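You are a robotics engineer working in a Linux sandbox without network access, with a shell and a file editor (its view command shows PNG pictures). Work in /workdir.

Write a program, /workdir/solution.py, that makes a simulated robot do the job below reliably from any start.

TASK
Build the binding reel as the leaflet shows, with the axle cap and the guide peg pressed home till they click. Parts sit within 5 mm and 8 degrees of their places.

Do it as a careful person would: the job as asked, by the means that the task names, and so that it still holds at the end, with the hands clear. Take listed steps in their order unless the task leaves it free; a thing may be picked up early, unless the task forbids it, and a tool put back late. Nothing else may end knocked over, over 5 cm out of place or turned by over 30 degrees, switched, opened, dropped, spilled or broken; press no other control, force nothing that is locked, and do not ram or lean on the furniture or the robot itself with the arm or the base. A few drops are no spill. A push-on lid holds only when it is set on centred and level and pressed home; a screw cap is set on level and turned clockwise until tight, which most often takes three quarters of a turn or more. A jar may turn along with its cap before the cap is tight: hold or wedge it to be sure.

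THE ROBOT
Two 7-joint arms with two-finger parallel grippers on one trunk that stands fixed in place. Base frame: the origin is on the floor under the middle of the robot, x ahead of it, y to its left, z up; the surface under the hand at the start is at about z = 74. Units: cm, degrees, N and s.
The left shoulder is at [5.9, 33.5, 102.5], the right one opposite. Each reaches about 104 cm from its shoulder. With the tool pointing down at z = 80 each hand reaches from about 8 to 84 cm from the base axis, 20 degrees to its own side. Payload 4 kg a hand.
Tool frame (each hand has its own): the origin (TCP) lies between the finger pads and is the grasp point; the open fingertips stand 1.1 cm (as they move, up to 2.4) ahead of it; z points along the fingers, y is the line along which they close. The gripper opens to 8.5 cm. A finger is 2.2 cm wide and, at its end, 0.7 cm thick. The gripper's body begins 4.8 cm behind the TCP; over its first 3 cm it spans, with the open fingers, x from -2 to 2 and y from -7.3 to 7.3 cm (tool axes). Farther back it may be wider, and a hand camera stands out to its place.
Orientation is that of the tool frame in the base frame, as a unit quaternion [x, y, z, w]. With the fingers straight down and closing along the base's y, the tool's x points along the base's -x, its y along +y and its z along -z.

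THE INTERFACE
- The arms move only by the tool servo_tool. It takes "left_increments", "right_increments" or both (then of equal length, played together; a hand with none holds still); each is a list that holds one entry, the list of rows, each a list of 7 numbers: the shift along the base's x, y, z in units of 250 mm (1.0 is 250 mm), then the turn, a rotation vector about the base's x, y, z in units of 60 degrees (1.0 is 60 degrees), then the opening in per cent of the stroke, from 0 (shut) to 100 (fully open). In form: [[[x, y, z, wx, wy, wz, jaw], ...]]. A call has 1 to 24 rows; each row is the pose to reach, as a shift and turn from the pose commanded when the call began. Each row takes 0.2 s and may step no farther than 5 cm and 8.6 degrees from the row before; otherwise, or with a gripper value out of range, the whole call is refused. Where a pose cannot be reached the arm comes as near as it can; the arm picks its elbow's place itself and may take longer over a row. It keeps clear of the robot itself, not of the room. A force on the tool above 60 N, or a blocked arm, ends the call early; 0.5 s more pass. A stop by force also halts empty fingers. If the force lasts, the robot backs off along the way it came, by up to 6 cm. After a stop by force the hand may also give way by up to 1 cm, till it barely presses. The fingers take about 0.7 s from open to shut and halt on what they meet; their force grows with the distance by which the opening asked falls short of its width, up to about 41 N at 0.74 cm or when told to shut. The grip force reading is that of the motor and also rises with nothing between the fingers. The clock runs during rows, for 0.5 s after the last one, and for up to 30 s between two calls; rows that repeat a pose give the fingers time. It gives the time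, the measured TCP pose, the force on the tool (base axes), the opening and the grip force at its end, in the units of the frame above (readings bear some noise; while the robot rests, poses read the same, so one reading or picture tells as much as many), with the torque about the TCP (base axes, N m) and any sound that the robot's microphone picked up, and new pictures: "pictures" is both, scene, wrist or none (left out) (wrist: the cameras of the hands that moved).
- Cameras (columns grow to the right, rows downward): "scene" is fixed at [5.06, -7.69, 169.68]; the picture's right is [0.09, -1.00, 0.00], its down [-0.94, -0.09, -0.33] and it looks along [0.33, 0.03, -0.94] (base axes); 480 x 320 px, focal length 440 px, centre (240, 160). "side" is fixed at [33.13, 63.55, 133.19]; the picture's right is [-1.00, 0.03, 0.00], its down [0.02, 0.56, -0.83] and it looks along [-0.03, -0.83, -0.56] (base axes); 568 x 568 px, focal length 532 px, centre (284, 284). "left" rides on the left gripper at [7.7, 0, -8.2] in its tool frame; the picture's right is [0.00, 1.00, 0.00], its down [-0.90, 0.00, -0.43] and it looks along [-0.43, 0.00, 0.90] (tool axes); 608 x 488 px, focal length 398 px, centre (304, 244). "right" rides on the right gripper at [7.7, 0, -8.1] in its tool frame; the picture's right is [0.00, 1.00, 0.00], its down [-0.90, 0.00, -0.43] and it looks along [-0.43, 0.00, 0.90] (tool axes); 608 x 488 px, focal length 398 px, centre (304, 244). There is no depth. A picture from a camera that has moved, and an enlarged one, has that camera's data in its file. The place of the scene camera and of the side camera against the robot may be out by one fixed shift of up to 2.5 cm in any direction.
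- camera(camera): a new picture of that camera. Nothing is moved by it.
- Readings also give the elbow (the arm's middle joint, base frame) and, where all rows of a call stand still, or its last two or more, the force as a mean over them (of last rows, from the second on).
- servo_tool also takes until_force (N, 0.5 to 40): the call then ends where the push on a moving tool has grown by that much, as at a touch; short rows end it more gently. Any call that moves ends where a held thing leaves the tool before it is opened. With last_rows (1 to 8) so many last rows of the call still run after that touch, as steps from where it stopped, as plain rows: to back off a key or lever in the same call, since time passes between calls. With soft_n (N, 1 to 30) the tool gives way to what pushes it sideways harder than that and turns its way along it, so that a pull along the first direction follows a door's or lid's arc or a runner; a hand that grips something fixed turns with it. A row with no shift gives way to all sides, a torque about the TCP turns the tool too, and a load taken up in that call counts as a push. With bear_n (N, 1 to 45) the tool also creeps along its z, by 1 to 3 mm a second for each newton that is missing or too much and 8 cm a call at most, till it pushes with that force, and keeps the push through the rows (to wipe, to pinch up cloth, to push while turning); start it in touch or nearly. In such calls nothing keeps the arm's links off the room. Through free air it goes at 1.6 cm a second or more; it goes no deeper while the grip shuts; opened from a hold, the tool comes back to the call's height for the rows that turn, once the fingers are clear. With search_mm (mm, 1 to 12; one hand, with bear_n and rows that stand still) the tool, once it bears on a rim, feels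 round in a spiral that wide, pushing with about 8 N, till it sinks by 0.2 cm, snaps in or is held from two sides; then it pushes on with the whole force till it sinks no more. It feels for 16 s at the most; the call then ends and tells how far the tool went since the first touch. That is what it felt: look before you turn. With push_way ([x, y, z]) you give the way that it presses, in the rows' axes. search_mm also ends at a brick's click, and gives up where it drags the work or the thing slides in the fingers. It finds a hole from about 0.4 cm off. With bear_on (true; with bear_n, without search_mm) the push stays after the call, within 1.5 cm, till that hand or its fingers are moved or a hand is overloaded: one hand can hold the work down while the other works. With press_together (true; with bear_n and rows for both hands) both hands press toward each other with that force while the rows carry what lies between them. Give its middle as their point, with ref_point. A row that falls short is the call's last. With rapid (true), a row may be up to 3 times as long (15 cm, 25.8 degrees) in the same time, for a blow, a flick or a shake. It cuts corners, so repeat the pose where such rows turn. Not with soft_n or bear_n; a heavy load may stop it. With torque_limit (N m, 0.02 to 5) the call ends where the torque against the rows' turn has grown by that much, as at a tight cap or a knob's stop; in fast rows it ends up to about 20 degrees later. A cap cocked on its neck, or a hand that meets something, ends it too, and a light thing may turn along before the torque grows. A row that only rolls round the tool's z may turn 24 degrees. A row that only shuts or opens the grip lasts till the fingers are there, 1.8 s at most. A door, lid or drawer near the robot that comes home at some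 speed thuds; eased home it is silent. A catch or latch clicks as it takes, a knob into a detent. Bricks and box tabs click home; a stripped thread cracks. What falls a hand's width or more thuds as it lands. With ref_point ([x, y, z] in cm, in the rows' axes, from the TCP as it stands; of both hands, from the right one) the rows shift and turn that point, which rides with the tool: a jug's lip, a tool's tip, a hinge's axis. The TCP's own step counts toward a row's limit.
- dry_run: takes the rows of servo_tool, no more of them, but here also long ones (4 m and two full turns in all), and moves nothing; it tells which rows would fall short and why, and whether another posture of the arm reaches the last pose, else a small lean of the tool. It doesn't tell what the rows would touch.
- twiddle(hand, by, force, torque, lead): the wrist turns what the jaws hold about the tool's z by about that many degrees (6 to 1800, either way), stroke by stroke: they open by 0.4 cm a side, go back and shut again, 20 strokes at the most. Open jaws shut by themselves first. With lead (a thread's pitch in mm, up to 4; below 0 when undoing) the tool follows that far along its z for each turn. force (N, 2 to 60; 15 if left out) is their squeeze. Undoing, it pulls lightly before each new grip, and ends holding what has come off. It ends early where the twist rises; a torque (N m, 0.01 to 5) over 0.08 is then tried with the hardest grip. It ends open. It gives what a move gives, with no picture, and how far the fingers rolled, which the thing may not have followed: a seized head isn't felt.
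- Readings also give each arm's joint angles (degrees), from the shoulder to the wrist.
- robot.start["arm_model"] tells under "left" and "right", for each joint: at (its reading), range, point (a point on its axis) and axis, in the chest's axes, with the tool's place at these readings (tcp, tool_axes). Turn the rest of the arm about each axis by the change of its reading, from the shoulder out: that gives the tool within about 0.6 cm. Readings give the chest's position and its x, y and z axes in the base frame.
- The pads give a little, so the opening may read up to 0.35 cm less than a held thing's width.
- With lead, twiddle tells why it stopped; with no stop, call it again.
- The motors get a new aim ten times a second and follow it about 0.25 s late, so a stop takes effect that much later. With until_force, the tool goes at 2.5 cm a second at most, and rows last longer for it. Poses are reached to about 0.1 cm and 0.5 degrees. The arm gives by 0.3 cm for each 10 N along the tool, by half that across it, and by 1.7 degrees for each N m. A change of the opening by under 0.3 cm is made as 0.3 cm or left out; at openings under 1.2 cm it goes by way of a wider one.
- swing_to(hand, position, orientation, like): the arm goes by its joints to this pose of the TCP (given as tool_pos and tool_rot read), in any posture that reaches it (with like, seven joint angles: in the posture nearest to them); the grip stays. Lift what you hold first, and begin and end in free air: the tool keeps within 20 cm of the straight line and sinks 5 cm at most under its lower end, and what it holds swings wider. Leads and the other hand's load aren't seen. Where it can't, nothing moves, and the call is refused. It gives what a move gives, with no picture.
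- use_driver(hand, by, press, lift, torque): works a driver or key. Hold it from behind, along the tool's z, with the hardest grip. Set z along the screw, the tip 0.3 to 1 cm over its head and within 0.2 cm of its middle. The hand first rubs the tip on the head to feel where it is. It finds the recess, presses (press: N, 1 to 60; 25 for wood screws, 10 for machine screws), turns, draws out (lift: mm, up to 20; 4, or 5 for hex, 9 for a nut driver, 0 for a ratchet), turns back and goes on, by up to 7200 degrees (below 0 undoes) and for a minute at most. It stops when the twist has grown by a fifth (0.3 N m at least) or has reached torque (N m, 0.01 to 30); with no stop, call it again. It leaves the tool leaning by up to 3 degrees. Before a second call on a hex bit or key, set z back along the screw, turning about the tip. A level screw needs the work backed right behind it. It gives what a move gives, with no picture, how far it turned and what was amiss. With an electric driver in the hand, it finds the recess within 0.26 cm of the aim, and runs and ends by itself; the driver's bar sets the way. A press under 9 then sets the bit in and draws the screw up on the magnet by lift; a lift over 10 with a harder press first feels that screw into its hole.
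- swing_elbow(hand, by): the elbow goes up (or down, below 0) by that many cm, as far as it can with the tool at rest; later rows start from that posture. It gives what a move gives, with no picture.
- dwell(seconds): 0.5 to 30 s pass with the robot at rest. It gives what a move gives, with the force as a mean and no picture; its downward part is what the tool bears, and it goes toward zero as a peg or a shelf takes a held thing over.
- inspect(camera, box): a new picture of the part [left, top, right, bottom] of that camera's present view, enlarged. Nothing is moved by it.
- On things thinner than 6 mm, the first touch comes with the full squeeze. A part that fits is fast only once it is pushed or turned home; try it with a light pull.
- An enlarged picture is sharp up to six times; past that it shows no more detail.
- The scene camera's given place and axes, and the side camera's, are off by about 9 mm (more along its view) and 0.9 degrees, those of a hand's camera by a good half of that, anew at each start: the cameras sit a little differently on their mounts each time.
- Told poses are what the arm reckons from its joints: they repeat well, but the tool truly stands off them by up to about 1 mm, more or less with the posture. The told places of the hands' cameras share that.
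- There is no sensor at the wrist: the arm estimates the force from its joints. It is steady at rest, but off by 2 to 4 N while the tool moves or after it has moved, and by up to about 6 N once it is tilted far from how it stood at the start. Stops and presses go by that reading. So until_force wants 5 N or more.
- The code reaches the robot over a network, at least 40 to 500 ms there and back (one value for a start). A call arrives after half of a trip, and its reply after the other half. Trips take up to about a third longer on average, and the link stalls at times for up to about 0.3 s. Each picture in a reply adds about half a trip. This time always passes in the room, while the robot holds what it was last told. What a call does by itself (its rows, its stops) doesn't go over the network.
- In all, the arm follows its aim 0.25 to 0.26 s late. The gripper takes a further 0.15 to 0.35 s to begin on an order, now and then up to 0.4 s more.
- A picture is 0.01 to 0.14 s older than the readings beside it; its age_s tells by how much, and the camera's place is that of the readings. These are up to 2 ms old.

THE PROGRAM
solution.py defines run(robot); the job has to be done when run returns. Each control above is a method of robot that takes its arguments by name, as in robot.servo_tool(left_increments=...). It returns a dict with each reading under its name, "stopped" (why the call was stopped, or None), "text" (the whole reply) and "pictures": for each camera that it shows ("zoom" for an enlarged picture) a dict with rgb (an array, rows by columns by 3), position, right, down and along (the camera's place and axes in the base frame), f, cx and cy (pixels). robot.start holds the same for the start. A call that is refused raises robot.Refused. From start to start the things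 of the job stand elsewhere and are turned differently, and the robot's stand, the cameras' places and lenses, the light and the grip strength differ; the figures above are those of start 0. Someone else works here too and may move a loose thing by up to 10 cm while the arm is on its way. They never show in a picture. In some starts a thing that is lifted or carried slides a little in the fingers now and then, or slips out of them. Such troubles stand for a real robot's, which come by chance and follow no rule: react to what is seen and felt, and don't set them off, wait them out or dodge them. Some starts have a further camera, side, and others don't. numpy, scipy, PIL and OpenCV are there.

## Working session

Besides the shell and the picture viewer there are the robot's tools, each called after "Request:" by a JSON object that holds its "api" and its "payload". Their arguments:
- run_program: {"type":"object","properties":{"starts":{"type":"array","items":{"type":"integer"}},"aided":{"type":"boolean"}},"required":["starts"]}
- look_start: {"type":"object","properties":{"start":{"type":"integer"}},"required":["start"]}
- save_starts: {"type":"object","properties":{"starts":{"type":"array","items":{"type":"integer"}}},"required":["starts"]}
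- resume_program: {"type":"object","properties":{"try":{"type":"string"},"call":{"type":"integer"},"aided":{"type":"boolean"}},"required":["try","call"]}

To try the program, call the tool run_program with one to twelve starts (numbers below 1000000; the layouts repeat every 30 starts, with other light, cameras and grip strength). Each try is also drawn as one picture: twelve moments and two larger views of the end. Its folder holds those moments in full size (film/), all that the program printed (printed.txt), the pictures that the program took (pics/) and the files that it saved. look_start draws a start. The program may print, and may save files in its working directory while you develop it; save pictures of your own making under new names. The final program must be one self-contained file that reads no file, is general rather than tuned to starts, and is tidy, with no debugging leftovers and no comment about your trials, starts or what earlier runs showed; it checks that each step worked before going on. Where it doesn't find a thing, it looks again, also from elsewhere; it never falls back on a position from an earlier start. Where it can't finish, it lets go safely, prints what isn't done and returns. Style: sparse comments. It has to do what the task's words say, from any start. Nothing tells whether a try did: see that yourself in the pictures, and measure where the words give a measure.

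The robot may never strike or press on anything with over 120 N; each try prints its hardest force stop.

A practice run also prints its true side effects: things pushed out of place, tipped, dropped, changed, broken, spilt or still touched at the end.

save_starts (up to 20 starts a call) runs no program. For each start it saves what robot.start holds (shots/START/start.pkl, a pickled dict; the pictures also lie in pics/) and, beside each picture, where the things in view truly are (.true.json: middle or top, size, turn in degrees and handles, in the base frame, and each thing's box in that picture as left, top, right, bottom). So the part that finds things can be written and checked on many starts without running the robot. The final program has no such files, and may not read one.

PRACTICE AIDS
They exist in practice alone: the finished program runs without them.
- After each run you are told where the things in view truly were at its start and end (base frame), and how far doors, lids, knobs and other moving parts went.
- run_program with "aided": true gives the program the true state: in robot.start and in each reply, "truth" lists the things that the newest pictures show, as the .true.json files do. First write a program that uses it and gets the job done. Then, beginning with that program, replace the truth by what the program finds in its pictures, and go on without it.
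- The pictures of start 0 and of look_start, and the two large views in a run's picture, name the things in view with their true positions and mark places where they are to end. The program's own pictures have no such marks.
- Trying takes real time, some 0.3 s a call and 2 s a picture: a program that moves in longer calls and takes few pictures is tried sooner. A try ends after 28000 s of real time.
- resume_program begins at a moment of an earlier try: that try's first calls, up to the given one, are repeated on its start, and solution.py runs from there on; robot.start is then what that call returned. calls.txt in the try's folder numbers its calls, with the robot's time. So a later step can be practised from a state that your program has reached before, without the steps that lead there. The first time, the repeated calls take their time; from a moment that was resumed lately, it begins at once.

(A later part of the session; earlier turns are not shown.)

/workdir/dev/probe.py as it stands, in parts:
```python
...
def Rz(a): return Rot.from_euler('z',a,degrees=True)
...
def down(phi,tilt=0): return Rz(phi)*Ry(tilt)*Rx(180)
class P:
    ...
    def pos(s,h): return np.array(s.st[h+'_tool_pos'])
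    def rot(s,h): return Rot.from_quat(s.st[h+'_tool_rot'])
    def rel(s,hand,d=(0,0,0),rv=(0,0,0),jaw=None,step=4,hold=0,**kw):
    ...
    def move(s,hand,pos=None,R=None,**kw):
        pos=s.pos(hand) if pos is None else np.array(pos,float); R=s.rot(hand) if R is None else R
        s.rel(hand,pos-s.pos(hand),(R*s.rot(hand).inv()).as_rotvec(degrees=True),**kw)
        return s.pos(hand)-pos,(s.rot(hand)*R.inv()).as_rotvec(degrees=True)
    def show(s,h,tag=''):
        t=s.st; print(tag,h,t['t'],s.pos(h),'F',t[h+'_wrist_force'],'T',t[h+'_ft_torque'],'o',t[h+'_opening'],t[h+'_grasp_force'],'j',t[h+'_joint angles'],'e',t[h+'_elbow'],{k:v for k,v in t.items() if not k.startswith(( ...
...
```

```bash
cd /workdir; d=$(ls -d runs/* | tail -1); cat $d/printed.txt | cut -c1-260; ls $d/pics/*.png
```

```text
 right 4.9 [ 45.45  -7.02 109.69] F [1.4, -0.3, 0.8] T [0.01, 0.12, -0.07] o 8.5 0.1 j [42.6, 21.9, 15.1, 70.1, -5.7, 88.4, -18.3] e [18.09, -22.69, 141.41] {}
0 (array([ 0. , -0. , -0.1]), array([-0.458,  0.344, -0.115]))
1 (array([-0.02,  0.  ,  0.08]), array([ 0.115, -0.229, -0.115]))
2 (array([-0.02,  0.  ,  0.05]), array([ 0.115, -0.229, -0.115]))
3 (array([ 0.04,  0.01, -0.07]), array([0.229, 0.344, 0.458]))
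 right 9.9 [50.04  0.01 94.93] F [1.8, -0.2, -1.8] T [0.21, 0.21, -0.12] o 8.5 0.0 j [44.4, 37.3, 14.6, 72.1, -9.5, 71.9, -29.3] e [24.7, -15.51, 135.9] {}
0 (array([0.05, 0.  , 0.01]), array([ 0.081, -0.081, -0.081]))
1 (array([-0.09, -0.03,  0.  ]), array([ 0.081, -0.081, -0.   ]))
2 (array([ 0.05, -0.01, -0.04]), array([-0.162,  0.324, -0.162]))
3 (array([0.05, 0.01, 0.08]), array([-0.162,  0.324, -0.   ]))
 right 16.0 [ 53.05 -13.99  95.08] F [1.0, -0.3, -0.3] T [0.0, 0.08, -0.11] o 8.5 0.1 j [44.5, 34.7, 38.4, 82.6, -21.9, 70.6, -93.8] e [23.82, -16.39, 136.81] {}
0 (array([-0.07,  0.03, -0.04]), array([ 0.081, -0.243, -0.162]))
1 (array([ 0.03, -0.06, -0.05]), array([ 0.162, -0.324, -0.162]))
2 (array([0.05, 0.06, 0.06]), array([-0.162,  0.324,  0.405]))
3 (array([-0.05, -0.01,  0.  ]), array([-0.081, -0.081, -0.   ]))
 right 20.9 [49.95  4.99 90.  ] F [0.3, 0.2, -0.7] T [0.04, 0.02, -0.04] o 8.5 0.1 j [58.7, 46.7, 36.7, 69.9, -27.2, 71.7, -112.5] e [22.61, -6.9, 130.99] {}
0 (array([ 0.03, -0.04,  0.  ]), array([ 0.229,  0.115, -0.   ]))
1 (array([-0.07,  0.09, -0.05]), array([-0.344,  0.115, -0.115]))
2 (array([ 0.03, -0.05,  0.04]), array([ 0.229,  0.115, -0.115]))
3 (array([ 0.03, -0.05,  0.05]), array([ 0.229,  0.115, -0.115]))
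 right 27.1 [50.03  4.95 90.05] F [1.6, 0.2, -0.5] T [-0.01, 0.16, -0.03] o 8.5 0.1 j [47.6, 43.8, 14.0, 69.1, -10.7, 68.2, -33.5] e [26.1, -11.81, 132.72] {}
[0.02, 0, 0] [0. 0. 0.] [1.0, -0.001, -0.001, -0.002]
[0.02, 0, 0] [0. 0. 0.] [1.0, -0.001, -0.001, -0.002]
[0, 0.03, 0] [ 0.05  0.11 -0.11] [1.0, -0.001, -0.001, -0.002]
[0, -0.03, 0] [ 0.   -0.01  0.  ] [1.0, -0.001, -0.001, -0.002]
[0, 0, 0.03] [-0.05 -0.12  0.13] [1.0, -0.001, -0.001, -0.002]
[0, 0, -0.03] [ 0.01  0.01 -0.01] [1.0, -0.001, -0.001, -0.002]
[0, 0, 0] [-0.01  0.    0.  ] [1.0, -0.001, -0.001, -0.002]
[0, 0, 0] [0.01 0.   0.01] [1.0, -0.001, -0.001, -0.002]
[0, 0.2, 0] [ 0.04  0.23 -0.11] [1.0, -0.001, -0.001, -0.002]
[0, -0.2, 0] [-0.04 -0.19  0.08] [1.0, -0.001, -0.001, -0.002]
(array([-0.033, -0.05 ,  0.   ]), array([ 0.112, -0.344,  0.127]))
 right 38.3 [50.31  4.85 80.9 ] F [1.4, 0.1, 0.4] T [0.03, 0.19, 0.03] o 4.91 0.0 j [47.8, 50.2, 14.1, 74.8, -12.9, 56.3, -32.1] e [28.18, -9.41, 129.32] {}
!! stopped in row 7 (right hand): the force on the tool changed by as much as was asked; the commanded pose now lies on the row's line, as far along as the tool got
 right 40.5 [50.37  4.92 78.84] F [0.9, 0.5, 2.3] T [0.08, 0.16, -0.06] o 4.91 0.0 j [47.5, 51.9, 13.6, 75.4, -13.2, 53.9, -31.8] e [28.8, -8.9, 128.31] {'stopped in row 7 (right hand)': "the force on the tool changed by as much as was asked; the commanded pos
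 right 42.6 [50.38  4.79 78.93] F [0.1, -2.4, 1.8] T [0.4, 0.02, 0.05] o 4.25 31.1 j [47.6, 52.0, 13.8, 75.2, -13.1, 54.3, -31.9] e [28.8, -8.8, 128.32] {}
 right 43.5 [50.35  4.83 78.93] F [0.4, -1.4, -2.2] T [0.2, 0.13, 0.02] o 4.25 30.6 j [47.7, 51.9, 13.8, 75.3, -13.0, 54.3, -32.1] e [28.8, -8.8, 128.32] {}
 right 45.4 [53.69  6.26 78.92] F [2.0, -1.4, -6.4] T [0.1, 0.09, -0.17] o 4.25 30.9 j [40.5, 55.7, 2.4, 65.5, -2.1, 58.7, 6.3] e [32.79, -10.79, 126.18] {}
[([50.3, 9.6, 76.1], -46.0, 0)]
 right 46.8 [53.65  6.2  82.12] F [2.1, -0.1, -4.9] T [-0.12, 0.13, -0.01] o 4.25 30.4 j [40.7, 53.2, 2.4, 64.4, -1.7, 62.1, 6.0] e [31.91, -11.41, 127.71] {}
[([50.3, 9.6, 79.3], -46.0, 0)]
 right 48.6 [53.71  6.24 78.9 ] F [1.9, 2.2, -3.4] T [-0.42, 0.02, -0.11] o 4.25 30.5 j [40.1, 55.9, 2.0, 65.2, -2.1, 59.0, 6.4] e [33.0, -11.02, 126.12] {}
 right 49.8 [53.73  6.25 78.85] F [1.3, 1.9, 0.8] T [-0.33, 0.15, -0.03] o 4.91 0.0 j [40.1, 55.9, 2.0, 65.2, -2.1, 58.9, 6.5] e [33.0, -11.02, 126.12] {}
 right 51.0 [53.7   6.24 88.84] F [2.0, -0.1, 0.3] T [0.06, 0.18, -0.16] o 4.91 0.1 j [40.0, 49.4, 1.8, 59.3, -1.6, 71.3, 6.1] e [30.8, -12.9, 129.8] {}
runs/006_start1/pics/000_left.png
runs/006_start1/pics/000_right.png
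runs/006_start1/pics/000_scene.png
runs/006_start1/pics/000_side.png
runs/006_start1/pics/035_right.png
runs/006_start1/pics/035_scene.png
runs/006_start1/pics/036_right.png
runs/006_start1/pics/036_scene.png
runs/006_start1/pics/037_right.png
runs/006_start1/pics/039_right.png
runs/006_start1/pics/039_scene.png
runs/006_start1/pics/040_scene.png
runs/006_start1/pics/041_right.png
runs/006_start1/pics/041_scene.png
runs/006_start1/pics/042_scene.png
```

```bash
cd /workdir; cat > solution.py <<'E'
import sys; sys.path.insert(0,'/workdir/dev')
from probe import *
def run(robot):
    p=P(robot); h='right'
    p.rel(h,rv=[0,0,-170])
    p.move(h,[50,0,90],down(-90),hold=1)
    o=p.pos(h); c=np.zeros(3); R0=p.rot(h)
    def step(d,**k):
        nonlocal c
        p.rel(h,d,**k); c=c+d
        return np.r_[(p.pos(h)-o-c)*10,(p.rot(h)*R0.inv()).as_rotvec(degrees=True)].round(1)
    def f(v): return ' '.join('%4.1f'%x for x in v)
    for ax in range(3):
        d=np.eye(3)[ax]*0.04
        print('axis',ax)
        for s in [1]*7+[-1]*9:
            print(s,f(step(s*d)))
    print('reapproach')
    rng=np.random.default_rng(0)
    for ax,sg in((1,1),(2,-1)):
      for k in range(7):
        e=rng.normal(size=3)*0.05
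        step(-sg*np.eye(3)[ax]*1+e)
        print(ax,f(step(sg*np.eye(3)[ax]*1,step=0.3)))
    print('travel')
    for k in range(10): print(f(step(np.array([0,1.,0]),step=.3)))
    for k in range(3):
        r=robot.dwell(seconds=1); print(r['right_tool_pos'])
    for t,R in (([50,0,95],down(0)),([50,0,95],down(-90)),([40,-10,85],down(-90)),([55,15,100],down(-45,20)),([55,15,100],down(60,-20))):
        p.move(h,t,R,pictures='wrist'); cam=p.st['pictures'][h]; M=p.rot(h).as_matrix()
        print(M.T@(cam['position']-p.pos(h)),M.T@cam['along'],M.T@cam['right'])
E
```

```text
(no output)
```

Request:
{"api": "run_program", "payload": {"starts": [3]}}

```text
start 3: the program ran to its end; ended at 126 s after 96 calls; force stops 0; side effects: none; picture: runs/007_start3/film.png
truly, at the start (base frame, cm): reel base middle [47.4, -2.8, 76.1], turned -92.0 degrees; reel upright middle [50.2, -21.2, 80.8], turned -92.0 degrees; reel upright middle [50.0, -26.8, 80.8], turned -92.0 degrees; crank axle middle [34.2, -21.9, 79.0], turned -91.0 degrees; reel disc middle [51.8, 21.0, 79.6], turned 0.0 degrees; reel disc middle [51.6, 17.0, 79.6], turned 0.0 degrees; coral binding roll middle [35.8, 22.6, 78.3], turned 62.0 degrees; axle cap middle [35.5, 14.6, 76.8], turned 167.0 degrees; guide peg middle [33.1, 2.7, 79.0], turned -92.0 degrees; upright holder middle [50.1, -24.0, 75.6], turned -92.0 degrees; disc holder middle [51.7, 19.0, 76.1], turned -92.0 degrees; axle rest middle [34.2, -20.4, 78.0], turned -92.0 degrees; roll rest middle [35.7, 18.6, 75.3], turned -92.0 degrees; binding reel leaflet middle [71.6, 10.5, 87.3], turned -90.0 degrees; blue project board middle [42.4, -1.6, 74.4], turned -92.0 degrees; peg holder middle [33.1, 2.7, 75.8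], turned -92.0 degrees
truly, at the end (base frame, cm): reel base middle [47.4, -2.8, 76.1], turned -92.0 degrees; reel upright middle [50.2, -21.2, 80.8], turned -92.0 degrees; reel upright middle [50.0, -26.8, 80.8], turned -92.0 degrees; crank axle middle [34.2, -21.9, 79.0], turned -91.0 degrees; reel disc middle [51.8, 21.0, 79.6], turned 0.0 degrees; reel disc middle [51.6, 17.0, 79.6], turned 0.0 degrees; coral binding roll middle [35.8, 22.6, 78.3], turned 62.0 degrees; axle cap middle [35.5, 14.6, 76.8], turned 167.0 degrees; guide peg middle [33.1, 2.7, 79.0], turned -92.0 degrees; binding reel leaflet middle [71.6, 10.5, 87.3], turned -90.0 degrees; disc holder middle [51.7, 19.0, 76.1], turned -92.0 degrees; roll rest middle [35.7, 18.6, 75.3], turned -92.0 degrees; blue project board middle [42.4, -1.6, 74.4], turned -92.0 degrees; peg holder middle [33.1, 2.7, 75.8], turned -92.0 degrees
.3  0.0  0.0  0.2
-1  0.5 -0.8 -0.3  0.0  0.0  0.2
-1 -0.4 -1.1 -0.3  0.0  0.0  0.2
-1  0.5 -1.1 -0.4  0.0  0.0  0.2
-1 -0.1 -0.6 -0.5  0.0  0.0  0.2
-1  0.4 -0.6 -0.4  0.0  0.0  0.2
-1  0.8 -0.7 -0.4  0.0  0.0  0.2
-1  0.0 -1.4 -0.3  0.0  0.0  0.2
-1  0.6 -1.4 -0.3  0.0  0.0  0.2
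axis 1
1  0.6 -1.8 -0.3  0.0  0.0  0.2
1  0.9 -1.1 -0.2  0.0  0.0  0.2
1 -0.3 -0.9 -0.7  0.0  0.0  0.2
1  0.4 -0.6 -0.2  0.0  0.0  0.0
1  0.2 -1.4  0.0  0.0  0.0  0.2
1  0.5 -1.1  0.1  0.0  0.0  0.2
1  0.4 -1.6 -0.1  0.0  0.0  0.0
-1  0.4 -1.2  0.0  0.0  0.0  0.2
-1  0.4 -1.6 -0.6  0.0  0.0  0.2
-1  0.3 -0.5 -0.3  0.0  0.0  0.2
-1 -0.5 -1.1 -0.5  0.0  0.0  0.0
-1 -0.4 -0.5 -0.4  0.0  0.0  0.2
-1  1.0 -0.7 -0.3  0.0  0.0  0.0
-1  0.4 -1.4 -0.7  0.0  0.0  0.0
-1  0.5 -0.9 -0.6  0.0  0.0  0.2
-1  0.5 -0.5 -0.6  0.0  0.0  0.2
axis 2
1 -0.1 -1.4 -0.0  0.0  0.0  0.0
1 -0.2 -1.3 -0.5  0.0  0.0  0.2
1 -0.2 -1.3 -0.9  0.0  0.0  0.2
1 -0.1 -1.2  0.1  0.0  0.0  0.2
1 -0.2 -1.3 -0.4  0.0  0.0  0.2
1 -0.2 -1.3  0.3  0.0  0.0  0.2
1 -0.2 -1.3 -0.1  0.0  0.0  0.2
-1 -0.2 -1.3  0.3  0.0  0.0  0.2
-1 -0.2 -1.3  0.7  0.0  0.0  0.2
-1 -0.5 -1.3 -0.4  0.0  0.0  0.2
-1 -0.4 -1.3  0.2  0.0  0.0  0.2
-1 -0.3 -1.3 -0.5  0.0  0.0  0.2
-1 -0.2 -1.2 -0.0  0.0  0.0  0.2
-1 -0.1 -1.2 -0.2  0.0  0.0  0.2
-1 -0.1 -1.3 -0.1  0.0  0.0  0.2
-1 -0.1 -1.3  0.4  0.0  0.0  0.2
reapproach
1  0.4 -1.0 -0.2  0.0  0.0  0.2
1  0.1 -0.3 -0.2  0.0  0.0  0.2
1  0.4 -1.2 -0.4  0.0  0.0  0.2
1  1.1 -0.9 -0.3  0.0  0.0  0.2
1  0.3 -1.1  0.1  0.0  0.0  0.2
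1  0.3 -1.0 -0.3  0.0  0.0  0.2
1  0.1 -1.2 -0.1  0.0  0.0  0.2
2  0.7 -0.9 -0.6  0.0  0.0  0.2
2  0.4 -1.2 -0.8  0.0  0.0  0.2
2  0.8 -0.9  0.2  0.0  0.0  0.2
2  0.3 -0.7 -0.6  0.0  0.0  0.2
2  0.1 -1.0 -0.1  0.0  0.0  0.2
2  0.9 -1.4 -0.2  0.0  0.0  0.2
2  0.4 -1.6 -1.1  0.0  0.0  0.2
travel
 0.4 -1.5 -0.1  0.0  0.0  0.2
 0.3 -1.5 -0.6  0.0  0.0  0.2
 0.1 -1.0 -0.8  0.0  0.0  0.0
-0.4 -1.4 -0.2  0.0  0.0  0.2
 0.8 -1.4 -0.4  0.0  0.0  0.2
 0.7 -1.1 -0.3  0.0  0.0  0.2
 0.4 -0.6 -0.1  0.0  0.0  0.2
 0.2 -0.8 -0.9  0.0  0.0  0.2
-0.1 -0.7 -0.2  0.0  0.0  0.2
 0.1 -1.5 -0.7  0.0  0.0  0.2
[49.91, 9.75, 89.97]
[49.91, 9.75, 89.97]
[49.91, 9.75, 89.97]
[ 7.602  0.038 -7.88 ] [-0.431  0.002  0.902] [ 0.001  1.    -0.002]
[ 7.668  0.01  -7.872] [-0.43  -0.001  0.903] [-0.     1.     0.001]
[ 7.667  0.031 -7.893] [-0.43  -0.001  0.903] [0.001 1.    0.001]
[ 7.658  0.016 -7.887] [-0.43   0.     0.903] [-0.  1. -0.]
[ 7.521  0.029 -7.893] [-0.432  0.001  0.902] [ 0.001  1.    -0.   ]
```

```bash
cd /workdir; d=$(ls -d runs/* | tail -1); head -55 $d/printed.txt | paste - - - 
```

```text
axis 0	1  0.7 -0.9 -0.2  0.0  0.0  0.0	1  0.1 -0.9 -0.5  0.0  0.0  0.2
1 -0.3 -0.8 -0.4  0.0  0.0  0.2	1  0.4 -1.4 -0.2  0.0  0.0  0.0	1 -0.2 -1.4 -0.3  0.0  0.0  0.2
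1  0.6 -0.9 -0.4  0.0  0.0  0.0	1 -0.3 -0.8 -0.2  0.0  0.0  0.2	-1  0.1 -0.8 -0.3  0.0  0.0  0.2
-1  0.5 -0.8 -0.3  0.0  0.0  0.2	-1 -0.4 -1.1 -0.3  0.0  0.0  0.2	-1  0.5 -1.1 -0.4  0.0  0.0  0.2
-1 -0.1 -0.6 -0.5  0.0  0.0  0.2	-1  0.4 -0.6 -0.4  0.0  0.0  0.2	-1  0.8 -0.7 -0.4  0.0  0.0  0.2
-1  0.0 -1.4 -0.3  0.0  0.0  0.2	-1  0.6 -1.4 -0.3  0.0  0.0  0.2	axis 1
1  0.6 -1.8 -0.3  0.0  0.0  0.2	1  0.9 -1.1 -0.2  0.0  0.0  0.2	1 -0.3 -0.9 -0.7  0.0  0.0  0.2
1  0.4 -0.6 -0.2  0.0  0.0  0.0	1  0.2 -1.4  0.0  0.0  0.0  0.2	1  0.5 -1.1  0.1  0.0  0.0  0.2
1  0.4 -1.6 -0.1  0.0  0.0  0.0	-1  0.4 -1.2  0.0  0.0  0.0  0.2	-1  0.4 -1.6 -0.6  0.0  0.0  0.2
-1  0.3 -0.5 -0.3  0.0  0.0  0.2	-1 -0.5 -1.1 -0.5  0.0  0.0  0.0	-1 -0.4 -0.5 -0.4  0.0  0.0  0.2
-1  1.0 -0.7 -0.3  0.0  0.0  0.0	-1  0.4 -1.4 -0.7  0.0  0.0  0.0	-1  0.5 -0.9 -0.6  0.0  0.0  0.2
-1  0.5 -0.5 -0.6  0.0  0.0  0.2	axis 2	1 -0.1 -1.4 -0.0  0.0  0.0  0.0
1 -0.2 -1.3 -0.5  0.0  0.0  0.2	1 -0.2 -1.3 -0.9  0.0  0.0  0.2	1 -0.1 -1.2  0.1  0.0  0.0  0.2
1 -0.2 -1.3 -0.4  0.0  0.0  0.2	1 -0.2 -1.3  0.3  0.0  0.0  0.2	1 -0.2 -1.3 -0.1  0.0  0.0  0.2
-1 -0.2 -1.3  0.3  0.0  0.0  0.2	-1 -0.2 -1.3  0.7  0.0  0.0  0.2	-1 -0.5 -1.3 -0.4  0.0  0.0  0.2
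-1 -0.4 -1.3  0.2  0.0  0.0  0.2	-1 -0.3 -1.3 -0.5  0.0  0.0  0.2	-1 -0.2 -1.2 -0.0  0.0  0.0  0.2
-1 -0.1 -1.2 -0.2  0.0  0.0  0.2	-1 -0.1 -1.3 -0.1  0.0  0.0  0.2	-1 -0.1 -1.3  0.4  0.0  0.0  0.2
reapproach	1  0.4 -1.0 -0.2  0.0  0.0  0.2	1  0.1 -0.3 -0.2  0.0  0.0  0.2
1  0.4 -1.2 -0.4  0.0  0.0  0.2		
```

```bash
cd /workdir; cat > solution.py <<'E'
import sys; sys.path.insert(0,'/workdir/dev')
from probe import *
import cv2, time
def run(robot):
    p=P(robot); h='right'
    p.rel(h,rv=[0,0,-170])
    p.move(h,[47,-2,90],down(-90),hold=1)
    def pic():
        c=robot.inspect(camera=h,box=[228,60,380,182])['pictures']['zoom']; return c
    t0=time.time()
    c0=pic(); o=p.pos(h); c=np.zeros(3)
    g=lambda c: cv2.GaussianBlur(cv2.cvtColor(c['rgb'],cv2.COLOR_RGB2GRAY).astype(np.float32),(0,0),1.5)
    def hit(c,uv):
        d=c['along']+c['right']*(uv[0]-c['cx'])/c['f']+c['down']*(uv[1]-c['cy'])/c['f']
        return c['position']+d*(77.4-c['position'][2])/d[2]
    def f(v): return ' '.join('%5.2f'%x for x in v)
    for d in [[.03,0,0]]*7+[[-.03,0,0]]*5+[[0,.03,0]]*7+[[0,-.03,0]]*5+[[0,0,.03]]*5:
        p.rel(h,d); c=c+d; c1=pic()
        W=np.eye(2,3,dtype=np.float32)
        _,W=cv2.findTransformECC(g(c0),g(c1),W,cv2.MOTION_AFFINE)
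        uv=np.array([304,244.]); uv1=W@np.r_[uv,1]
        seen=hit(c0,uv)-hit(c0,uv1)
        print('cmd',f(c*10),'| tool',f((p.pos(h)-o)*10),'| cam',f((c1['position']-c0['position'])*10),'| rot',f(np.degrees(np.cross(c0['along'],c1['along']))),'| seen',f(seen[:2]*10),'| told err',f((hit(c1,uv1)-hit(c0,uv))[:2]*10),p.st['right_joint angles'])
    print(time.time()-t0)
E
```

```text
(no output)
```

Request:
{"api": "run_program", "payload": {"starts": [3], "aided": true}}

```text
start 3: the program ran to its end; ended at 50 s after 61 calls; force stops 0; side effects: none; picture: runs/008_start3/film.png
truly, at the start (base frame, cm): reel base middle [47.4, -2.8, 76.1], turned -92.0 degrees; reel upright middle [50.2, -21.2, 80.8], turned -92.0 degrees; reel upright middle [50.0, -26.8, 80.8], turned -92.0 degrees; crank axle middle [34.2, -21.9, 79.0], turned -91.0 degrees; reel disc middle [51.8, 21.0, 79.6], turned 0.0 degrees; reel disc middle [51.6, 17.0, 79.6], turned 0.0 degrees; coral binding roll middle [35.8, 22.6, 78.3], turned 62.0 degrees; axle cap middle [35.5, 14.6, 76.8], turned 167.0 degrees; guide peg middle [33.1, 2.7, 79.0], turned -92.0 degrees; upright holder middle [50.1, -24.0, 75.6], turned -92.0 degrees; disc holder middle [51.7, 19.0, 76.1], turned -92.0 degrees; axle rest middle [34.2, -20.4, 78.0], turned -92.0 degrees; roll rest middle [35.7, 18.6, 75.3], turned -92.0 degrees; binding reel leaflet middle [71.6, 10.5, 87.3], turned -90.0 degrees; blue project board middle [42.4, -1.6, 74.4], turned -92.0 degrees; peg holder middle [33.1, 2.7, 75.8], turned -92.0 degrees
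truly, at the end (base frame, cm): reel base middle [47.4, -2.8, 76.1], turned -92.0 degrees; reel upright middle [50.2, -21.2, 80.8], turned -92.0 degrees; reel upright middle [50.0, -26.8, 80.8], turned -92.0 degrees; crank axle middle [34.2, -21.9, 79.0], turned -91.0 degrees; reel disc middle [51.8, 21.0, 79.6], turned 0.0 degrees; reel disc middle [51.6, 17.0, 79.6], turned 0.0 degrees; coral binding roll middle [35.8, 22.6, 78.3], turned 62.0 degrees; axle cap middle [35.5, 14.6, 76.8], turned 167.0 degrees; guide peg middle [33.1, 2.7, 79.0], turned -92.0 degrees; blue project board middle [42.4, -1.6, 74.4], turned -92.0 degrees; peg holder middle [33.1, 2.7, 75.8], turned -92.0 degrees; disc holder middle [51.7, 19.0, 76.1], turned -92.0 degrees; axle rest middle [34.2, -20.4, 78.0], turned -92.0 degrees; upright holder middle [50.1, -24.0, 75.6], turned -92.0 degrees; binding reel leaflet middle [71.6, 10.5, 87.3], turned -90.0 degrees; roll rest middle [35.7, 18.6, 75.3], turned -92.0 degrees
 1.50  1.50 -0.10 | rot  0.01  0.02  0.01 | seen  1.37  1.21 | told err  0.10  0.29 [41.1, 35.6, 6.9, 84.5, -4.8, 60.6, -122.7]
cmd  0.60  1.50  0.00 | tool  0.50  1.50  0.20 | cam  0.60  1.80  0.20 | rot  0.01 -0.01 -0.00 | seen  0.53  1.71 | told err  0.15  0.14 [41.2, 35.6, 6.9, 84.6, -4.8, 60.5, -122.8]
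cmd  0.60  1.80  0.00 | tool  0.60  1.40  0.20 | cam  0.60  1.70  0.10 | rot  0.01  0.00 -0.00 | seen  0.56  1.62 | told err  0.09  0.12 [41.2, 35.6, 6.9, 84.6, -4.8, 60.5, -122.8]
cmd  0.60  2.10  0.00 | tool  0.90  2.40  0.20 | cam  1.00  2.10  0.20 | rot -0.01  0.01  0.00 | seen  0.83  1.98 | told err  0.19  0.13 [41.2, 35.7, 6.9, 84.4, -4.8, 60.6, -122.8]
cmd  0.60  1.80  0.00 | tool  1.00  2.00  0.50 | cam  1.00  2.10  0.40 | rot  0.01  0.00 -0.00 | seen  0.90  2.04 | told err  0.14  0.14 [41.2, 35.6, 6.9, 84.5, -4.8, 60.6, -122.8]
cmd  0.60  1.50  0.00 | tool  0.90  2.00  0.50 | cam  1.00  2.10  0.30 | rot  0.01  0.00 -0.00 | seen  0.89  2.03 | told err  0.15  0.14 [41.2, 35.6, 6.9, 84.5, -4.8, 60.6, -122.8]
cmd  0.60  1.20  0.00 | tool  0.80  1.00  0.50 | cam  0.50  1.40  0.50 | rot  0.01  0.01  0.00 | seen  0.57  1.18 | told err -0.04  0.34 [41.1, 35.5, 6.9, 84.7, -4.8, 60.5, -122.7]
cmd  0.60  0.90  0.00 | tool  0.70  1.10  0.40 | cam  0.50  1.40  0.30 | rot  0.01  0.02  0.01 | seen  0.52  1.16 | told err -0.04  0.31 [41.1, 35.5, 6.9, 84.7, -4.8, 60.5, -122.7]
cmd  0.60  0.60  0.00 | tool  0.80  1.10  0.50 | cam  0.50  1.40  0.30 | rot  0.01  0.02  0.01 | seen  0.52  1.17 | told err -0.03  0.30 [41.1, 35.5, 6.9, 84.7, -4.8, 60.5, -122.7]
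cmd  0.60  0.60  0.30 | tool  0.70  1.10  0.50 | cam  0.50  1.40  0.40 | rot  0.01  0.02  0.01 | seen  0.54  1.18 | told err -0.04  0.30 [41.1, 35.5, 6.9, 84.7, -4.8, 60.5, -122.7]
cmd  0.60  0.60  0.60 | tool  0.80  1.10  0.50 | cam  0.50  1.40  0.40 | rot  0.01  0.02  0.01 | seen  0.53  1.16 | told err -0.04  0.32 [41.1, 35.5, 6.9, 84.7, -4.8, 60.5, -122.7]
cmd  0.60  0.60  0.90 | tool  1.70  0.50  1.50 | cam  1.60  0.80  1.30 | rot  0.03  0.01  0.00 | seen  1.41  0.90 | told err  0.19  0.18 [41.0, 35.5, 6.9, 84.5, -4.8, 60.7, -122.6]
cmd  0.60  0.60  1.20 | tool  1.60  0.50  1.50 | cam  1.50  0.80  1.30 | rot  0.02  0.02  0.01 | seen  1.36  0.88 | told err  0.12  0.17 [41.0, 35.5, 6.9, 84.5, -4.8, 60.7, -122.6]
cmd  0.60  0.60  1.50 | tool  1.60  0.50  1.50 | cam  1.50  0.80  1.30 | rot  0.02  0.02  0.01 | seen  1.37  0.88 | told err  0.11  0.17 [41.0, 35.5, 6.9, 84.5, -4.8, 60.7, -122.6]
45.452922344207764
```

```bash
cd /workdir; d=$(ls -d runs/* | tail -1); head -22 $d/printed.txt
```

```text
cmd  0.30  0.00  0.00 | tool  0.00 -0.20  0.30 | cam  0.10  0.00  0.10 | rot  0.01  0.01  0.00 | seen  0.04  0.04 | told err  0.07  0.02 [41.0, 35.4, 6.9, 84.9, -4.8, 60.4, -122.7]
cmd  0.60  0.00  0.00 | tool  1.10 -0.80  0.20 | cam  1.00 -0.50 -0.10 | rot  0.01  0.02  0.01 | seen  0.89 -0.42 | told err  0.09 -0.07 [40.9, 35.5, 6.9, 84.8, -4.8, 60.4, -122.6]
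cmd  0.90  0.00  0.00 | tool  1.20 -0.10  0.00 | cam  1.40  0.00  0.10 | rot  0.01  0.02  0.01 | seen  1.22 -0.01 | told err  0.15  0.04 [41.0, 35.5, 6.9, 84.7, -4.8, 60.5, -122.6]
cmd  1.20  0.00  0.00 | tool  1.30 -0.20  0.40 | cam  1.40  0.00  0.20 | rot  0.01  0.01  0.00 | seen  1.24  0.06 | told err  0.15  0.01 [40.9, 35.5, 6.9, 84.7, -4.8, 60.5, -122.6]
cmd  1.50  0.00  0.00 | tool  1.30 -0.20  0.30 | cam  1.40  0.00  0.20 | rot  0.01  0.01  0.00 | seen  1.23  0.06 | told err  0.16  0.01 [40.9, 35.5, 6.9, 84.7, -4.8, 60.5, -122.6]
cmd  1.80  0.00  0.00 | tool  2.50 -0.80  0.50 | cam  2.50 -0.50  0.10 | rot  0.02  0.03  0.01 | seen  2.10 -0.40 | told err  0.32  0.00 [40.8, 35.6, 6.9, 84.6, -4.8, 60.6, -122.5]
cmd  2.10  0.00  0.00 | tool  2.80 -0.10  0.70 | cam  2.70  0.40  0.40 | rot  0.02  0.02  0.01 | seen  2.42  0.52 | told err  0.24  0.01 [40.9, 35.6, 6.9, 84.5, -4.8, 60.6, -122.5]
cmd  1.80  0.00  0.00 | tool  2.90  0.30  0.50 | cam  2.70  0.40  0.40 | rot  0.03  0.01  0.00 | seen  2.49  0.50 | told err  0.21  0.05 [40.9, 35.7, 6.9, 84.4, -4.8, 60.6, -122.5]
cmd  1.50  0.00  0.00 | tool  1.80  0.10  0.40 | cam  2.00  0.00  0.20 | rot  0.01  0.03  0.01 | seen  1.87  0.07 | told err  0.06  0.01 [40.9, 35.5, 6.9, 84.6, -4.8, 60.5, -122.5]
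cmd  1.20  0.00  0.00 | tool  2.00 -0.10 -0.10 | cam  2.00  0.00  0.10 | rot  0.01  0.04  0.02 | seen  1.83  0.03 | told err  0.07  0.01 [40.9, 35.6, 6.9, 84.6, -4.8, 60.5, -122.5]
cmd  0.90  0.00  0.00 | tool  1.30  0.30  0.20 | cam  1.10  0.40  0.10 | rot  0.02  0.02  0.01 | seen  0.98  0.46 | told err  0.11  0.03 [41.0, 35.5, 6.9, 84.7, -4.8, 60.5, -122.6]
cmd  0.60  0.00  0.00 | tool  1.40  0.20  0.20 | cam  1.10  0.40  0.00 | rot  0.02  0.02  0.01 | seen  1.01  0.40 | told err  0.05  0.08 [41.0, 35.5, 6.9, 84.7, -4.8, 60.5, -122.6]
cmd  0.60  0.30  0.00 | tool  1.40  0.20  0.20 | cam  1.10  0.40  0.00 | rot  0.02  0.02  0.01 | seen  1.00  0.42 | told err  0.06  0.06 [41.0, 35.5, 6.9, 84.7, -4.8, 60.5, -122.6]
cmd  0.60  0.60  0.00 | tool  1.40  0.20  0.20 | cam  1.10  0.40  0.00 | rot  0.02  0.02  0.01 | seen  1.00  0.41 | told err  0.07  0.06 [41.0, 35.5, 6.9, 84.7, -4.8, 60.5, -122.6]
cmd  0.60  0.90  0.00 | tool  1.40  0.20  0.20 | cam  1.10  0.40  0.00 | rot  0.02  0.02  0.01 | seen  1.00  0.41 | told err  0.06  0.07 [41.0, 35.5, 6.9, 84.7, -4.8, 60.5, -122.6]
cmd  0.60  1.20  0.00 | tool  1.70  1.20  0.10 | cam  1.50  1.50 -0.10 | rot  0.01  0.02  0.01 | seen  1.37  1.21 | told err  0.10  0.29 [41.1, 35.6, 6.9, 84.5, -4.8, 60.6, -122.7]
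cmd  0.60  1.50  0.00 | tool  0.50  1.50  0.20 | cam  0.60  1.80  0.20 | rot  0.01 -0.01 -0.00 | seen  0.53  1.71 | told err  0.15  0.14 [41.2, 35.6, 6.9, 84.6, -4.8, 60.5, -122.8]
cmd  0.60  1.80  0.00 | tool  0.60  1.40  0.20 | cam  0.60  1.70  0.10 | rot  0.01  0.00 -0.00 | seen  0.56  1.62 | told err  0.09  0.12 [41.2, 35.6, 6.9, 84.6, -4.8, 60.5, -122.8]
cmd  0.60  2.10  0.00 | tool  0.90  2.40  0.20 | cam  1.00  2.10  0.20 | rot -0.01  0.01  0.00 | seen  0.83  1.98 | told err  0.19  0.13 [41.2, 35.7, 6.9, 84.4, -4.8, 60.6, -122.8]
cmd  0.60  1.80  0.00 | tool  1.00  2.00  0.50 | cam  1.00  2.10  0.40 | rot  0.01  0.00 -0.00 | seen  0.90  2.04 | told err  0.14  0.14 [41.2, 35.6, 6.9, 84.5, -4.8, 60.6, -122.8]
cmd  0.60  1.50  0.00 | tool  0.90  2.00  0.50 | cam  1.00  2.10  0.30 | rot  0.01  0.00 -0.00 | seen  0.89  2.03 | told err  0.15  0.14 [41.2, 35.6, 6.9, 84.5, -4.8, 60.6, -122.8]
cmd  0.60  1.20  0.00 | tool  0.80  1.00  0.50 | cam  0.50  1.40  0.50 | rot  0.01  0.01  0.00 | seen  0.57  1.18 | told err -0.04  0.34 [41.1, 35.5, 6.9, 84.7, -4.8, 60.5, -122.7]
```

```bash
cd /workdir; cat >> dev/probe.py <<'E'

class Log:
    def __init__(s,robot):
        s._r=robot; s.start=robot.start; s.Refused=robot.Refused; s.log=[('start',{},robot.start)]; s.tag=''
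    def __getattr__(s,n):
        def f(**k):
            r=getattr(s._r,n)(**k); s.log.append((n,dict(k,tag=s.tag),r)); return r
        return f
    def save(s):
        pickle.dump(s.log,open('log.pkl','wb'))
E
cat > solution.py <<'E'
import sys; sys.path.insert(0,'/workdir/dev')
from probe import *
def ext(w): return 2.4-1.3*(w/8.5)**2
def run(robot):
    robot=Log(robot)
    try: job(robot)
    finally: robot.save()
def job(robot):
    p=P(robot); L,R='left','right'
    T={x['name']:x for x in robot.start['truth']}
    d=np.array(T['upright holder']['centre'])-T['disc holder']['centre']
    yaw=np.degrees(np.arctan2(d[1],d[0])); Rb=Rz(yaw)
    offs={'upright holder':(22,8.5),'disc holder':(-21,8.5),'axle rest':(19,-7.5),'roll rest':(-20,-7.5),'peg holder':(-4,-9.5)}
    o=np.mean([np.array(T[k]['centre'])-Rb.apply([*v,0]) for k,v in offs.items()],0); o[2]=0
    B=lambda x,y,z: o+Rb.apply([x,y,z])
    dn=lambda phi,t=0: down(yaw+phi,t)
    ux=Rb.apply([1,0,0]); Z=np.array([0,0,1.])
    def tr(tag,*names):
        t=robot.camera(camera='scene')['truth']
        print('  TRUTH',tag,[(x['name'],Rb.inv().apply(np.array(x['centre'])-o).round(2).tolist(),round(x['yaw']-yaw),x['tilt']) for x in t if x['name'] in names+('reel base',)])
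    def shot(h,tag,pt=None,z=3):
        robot.tag=tag
        c=robot.camera(camera=h)['pictures'][h]
        if pt is not None:
            d=pt-c['position']; u=304+398*(d@c['right'])/(d@c['along']); v=244+398*(d@c['down'])/(d@c['along'])
            w,hh=304/z,244/z; u=np.clip(u,w,608-w); v=np.clip(v,hh,488-hh)
            robot.inspect(camera=h,box=[int(u-w),int(v-hh),int(u+w),int(v+hh)])
        robot.tag=''
    def fine(h,pos,Rr):
        for k in range(6):
            e,r=p.move(h,pos,Rr) if k==0 else p.move(h,pos)
            if np.linalg.norm(e)<.05: break
    for h in (L,R):
        j=p.st[h+'_joint angles'][6]
        p.rel(h,rv=[0,0,-170*np.sign(j)]); p.show(h)
    p.move(L,B(-24,0,105),dn(135))
    for phi,t in ((0,-10),(90,-10),(170,-10)):
        p.move(R,B(1,5,95),dn(phi,t)); shot(R,'cal'); p.show(R)
    p.move(R,B(22,5,100),dn(90))
    for x0,x1 in ((24.8,2.9),(19.2,8.5)):
        p.move(R,B(x0,8.5,94),dn(0),jaw=6.5); shot(R,'pre upright',B(x0,8.5,82),2)
        g=86.4-2.5+ext(5)
        p.move(R,B(x0,8.5,g)); p.rel(R,jaw=0); p.show(R,'grip')
        p.move(R,B(x0,8.5,g+5)); p.move(R,B(x1,5,g+5)); shot(R,'held upright',B(x1,5,84),2); tr('held','reel upright')
        fine(R,B(x1,5,g+2.5),dn(0)); shot(R,'hover upright',B(x1,5,77.4),3)
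        p.rel(R,[0,0,-3],until_force=7,step=.3); p.show(R,'touch z=%.2f'%(p.pos(R)[2]-g))
        if p.pos(R)[2]-g>1.5:
            p.rel(R,hold=1,bear_n=10,search_mm=4); p.show(R,'search z=%.2f'%(p.pos(R)[2]-g))
            p.rel(R,[0,0,-3],until_force=7,step=.3); p.show(R,'touch z=%.2f'%(p.pos(R)[2]-g))
        p.rel(R,jaw=6.5); p.rel(R,[0,0,8]); shot(R,'set upright',B(x1,5,82),2); tr('set','reel upright')
    Ra=dn(180,-30); tz=Ra.apply([0,0,1])
    p.move(R,B(20.8,-7.5,98),dn(90),jaw=3)
    p.move(R,B(20.8,-7.5,80.92)-tz*10,Ra); shot(R,'pre axle',B(19,-7.5,81),1.5); p.show(R)
    p.move(R,B(20.8,-7.5,80.92)-tz*1.2); p.rel(R,jaw=0); p.show(R,'grip')
    p.rel(R,[0,0,8]); shot(R,'held axle',B(14,-7.5,89),3); tr('held','crank axle')
    at=lambda x,z=84.4: B(x+8.7,5,z)-tz*1.2
    p.move(R,at(11,89)); p.move(R,at(11)); shot(R,'before axle',B(10,5,84.4),3)
    fine(R,at(9.5),Ra); shot(R,'hover axle',B(10,5,84.4),4); tr('hover','crank axle','reel upright')
    for k in range(3):
        p.rel(R,-ux*2.4,until_force=8,step=.3); p.show(R,'axle'); tr('push','crank axle','reel upright')
    shot(R,'in axle',B(5,5,84.4),2)
    p.rel(R,jaw=3); p.rel(R,-tz*8); tr('released','crank axle','reel upright')
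    p.rel(R,ux*7,jaw=0)
    p.move(R,B(17.5,5,84.4)-tz*2.4+ux*1+Z*.5); shot(R,'brace',B(15,5,84.4),2)
    p.move(R,B(9.95,5,84.4)-tz*2.4+ux*.95+Z*.55,until_force=8,step=.4); p.show(R,'home'); tr('home','crank axle','reel upright'); shot(R,'home',B(10,5,84.4),2)
E
```

```text
(no output)
```

Request:
{"api": "run_program", "payload": {"starts": [3], "aided": true}}

```text
start 3: the program ran to its end; ended at 114 s after 96 calls; force stops 0; side effects: none; picture: runs/009_start3/film.png
truly, at the start (base frame, cm): reel base middle [47.4, -2.8, 76.1], turned -92.0 degrees; reel upright middle [50.2, -21.2, 80.8], turned -92.0 degrees; reel upright middle [50.0, -26.8, 80.8], turned -92.0 degrees; crank axle middle [34.2, -21.9, 79.0], turned -91.0 degrees; reel disc middle [51.8, 21.0, 79.6], turned 0.0 degrees; reel disc middle [51.6, 17.0, 79.6], turned 0.0 degrees; coral binding roll middle [35.8, 22.6, 78.3], turned 62.0 degrees; axle cap middle [35.5, 14.6, 76.8], turned 167.0 degrees; guide peg middle [33.1, 2.7, 79.0], turned -92.0 degrees; upright holder middle [50.1, -24.0, 75.6], turned -92.0 degrees; disc holder middle [51.7, 19.0, 76.1], turned -92.0 degrees; axle rest middle [34.2, -20.4, 78.0], turned -92.0 degrees; roll rest middle [35.7, 18.6, 75.3], turned -92.0 degrees; binding reel leaflet middle [71.6, 10.5, 87.3], turned -90.0 degrees; blue project board middle [42.4, -1.6, 74.4], turned -92.0 degrees; peg holder middle [33.1, 2.7, 75.8], turned -92.0 degrees
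truly, at the end (base frame, cm): reel base middle [47.4, -2.8, 76.1], turned -92.0 degrees; reel upright middle [49.7, -7.7, 78.0], turned -100.0 degrees; reel upright middle [39.5, 5.9, 77.9], turned 178.0 degrees; crank axle middle [58.4, -19.4, 75.3], turned 100.0 degrees; reel disc middle [51.8, 21.0, 79.6], turned 0.0 degrees; reel disc middle [51.6, 17.0, 79.6], turned 0.0 degrees; coral binding roll middle [35.8, 22.6, 78.3], turned 62.0 degrees; axle cap middle [35.5, 14.6, 76.8], turned 167.0 degrees; guide peg middle [32.5, 2.7, 79.0], turned -81.0 degrees; upright holder middle [47.5, -19.7, 76.6], turned -90.0 degrees; axle rest middle [34.2, -20.4, 78.0], turned -92.0 degrees; blue project board middle [42.4, -1.6, 74.4], turned -92.0 degrees; peg holder middle [32.5, 2.7, 75.8], turned -82.0 degrees; disc holder middle [51.7, 19.0, 76.1], turned -92.0 degrees; roll rest middle [35.7, 18.6, 75.3], turned -92.0 degrees; binding reel leaflet middle [71.6, 10.5, 87.3], turned -90.0 degrees
43.6, 126.5] e [15.59, -42.87, 142.19] {}
grip right 80.0 [ 34.12 -22.82  82.03] F [0.1, -0.5, 1.4] T [0.15, 0.02, -0.03] o 0.99 28.4 j [-35.6, 33.6, -33.2, 136.2, -35.7, 20.6, 128.6] e [24.29, -46.9, 137.7] {}
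  TRUTH held [('reel base', [0.94, 5.01, 76.1], 0, 0), ('crank axle', [20.42, -7.48, 87.0], 5, 90)]
  TRUTH hover [('reel base', [0.94, 5.01, 76.1], 0, 0), ('reel upright', [7.15, 7.54, 78.7], 0, 79), ('reel upright', [-7.46, -3.21, 77.9], 270, 95), ('crank axle', [16.97, 4.5, 82.9], 23, 57)]
axle right 94.1 [ 46.74 -18.23  85.24] F [1.3, -1.2, -1.3] T [0.32, 0.12, 0.02] o 0.97 27.9 j [-19.8, 35.6, -26.8, 112.7, -25.9, 35.2, 107.4] e [28.61, -41.82, 136.91] {}
  TRUTH push [('reel base', [0.94, 5.01, 76.1], 0, 0), ('reel upright', [6.95, 7.53, 78.0], -11, 90), ('reel upright', [-7.46, -3.21, 77.9], 270, 95), ('crank axle', [14.37, 4.41, 82.9], 22, 52)]
axle right 97.0 [ 46.89 -15.85  85.35] F [1.4, -3.1, 1.3] T [0.38, 0.17, 0.05] o 0.97 27.4 j [-16.8, 35.7, -27.2, 112.5, -26.5, 33.6, 104.9] e [29.1, -40.59, 136.78] {}
  TRUTH push [('reel base', [0.94, 5.01, 76.1], 0, 0), ('reel upright', [6.45, 7.62, 78.0], 260, 90), ('reel upright', [-7.46, -3.21, 77.9], 270, 95), ('crank axle', [12.06, 4.52, 83.0], 22, 51)]
!! stopped in row 7 (right hand): the force on the tool changed by as much as was asked; the commanded pose now lies on the row's line, as far along as the tool got
axle right 99.6 [ 46.93 -14.68  85.44] F [0.3, -0.6, 0.9] T [0.11, 0.05, -0.1] o 0.97 27.8 j [-15.5, 35.9, -27.4, 112.2, -26.7, 33.1, 103.6] e [29.39, -40.11, 136.71] {'stopped in row 7 (right hand)': "the force on the tool changed by as much as was asked; the commanded pose now lies on the row's line, as far along as the tool got"}
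  TRUTH push [('reel base', [0.94, 5.01, 76.1], 0, 0), ('reel upright', [6.15, 7.6, 78.1], 200, 91), ('reel upright', [-7.46, -3.21, 77.9], 270, 95), ('crank axle', [10.87, 4.48, 83.1], 22, 51)]
  TRUTH released [('reel base', [0.94, 5.01, 76.1], 0, 0), ('reel upright', [5.75, 7.49, 78.0], -8, 90), ('reel upright', [-7.46, -3.21, 77.9], 270, 95), ('crank axle', [17.12, 16.62, 75.3], 192, 96)]
home right 113.1 [ 47.06 -13.99  87.02] F [1.6, -1.1, 0.7] T [0.22, 0.31, -0.06] o 0.0 22.7 j [-13.6, 33.8, -26.3, 110.9, -26.8, 35.7, 101.6] e [28.39, -39.0, 137.59] {}
  TRUTH home [('reel base', [0.94, 5.01, 76.1], 0, 0), ('reel upright', [5.75, 7.49, 78.0], -8, 90), ('reel upright', [-7.46, -3.21, 77.9], 270, 95), ('crank axle', [17.12, 16.62, 75.3], 192, 96)]
```

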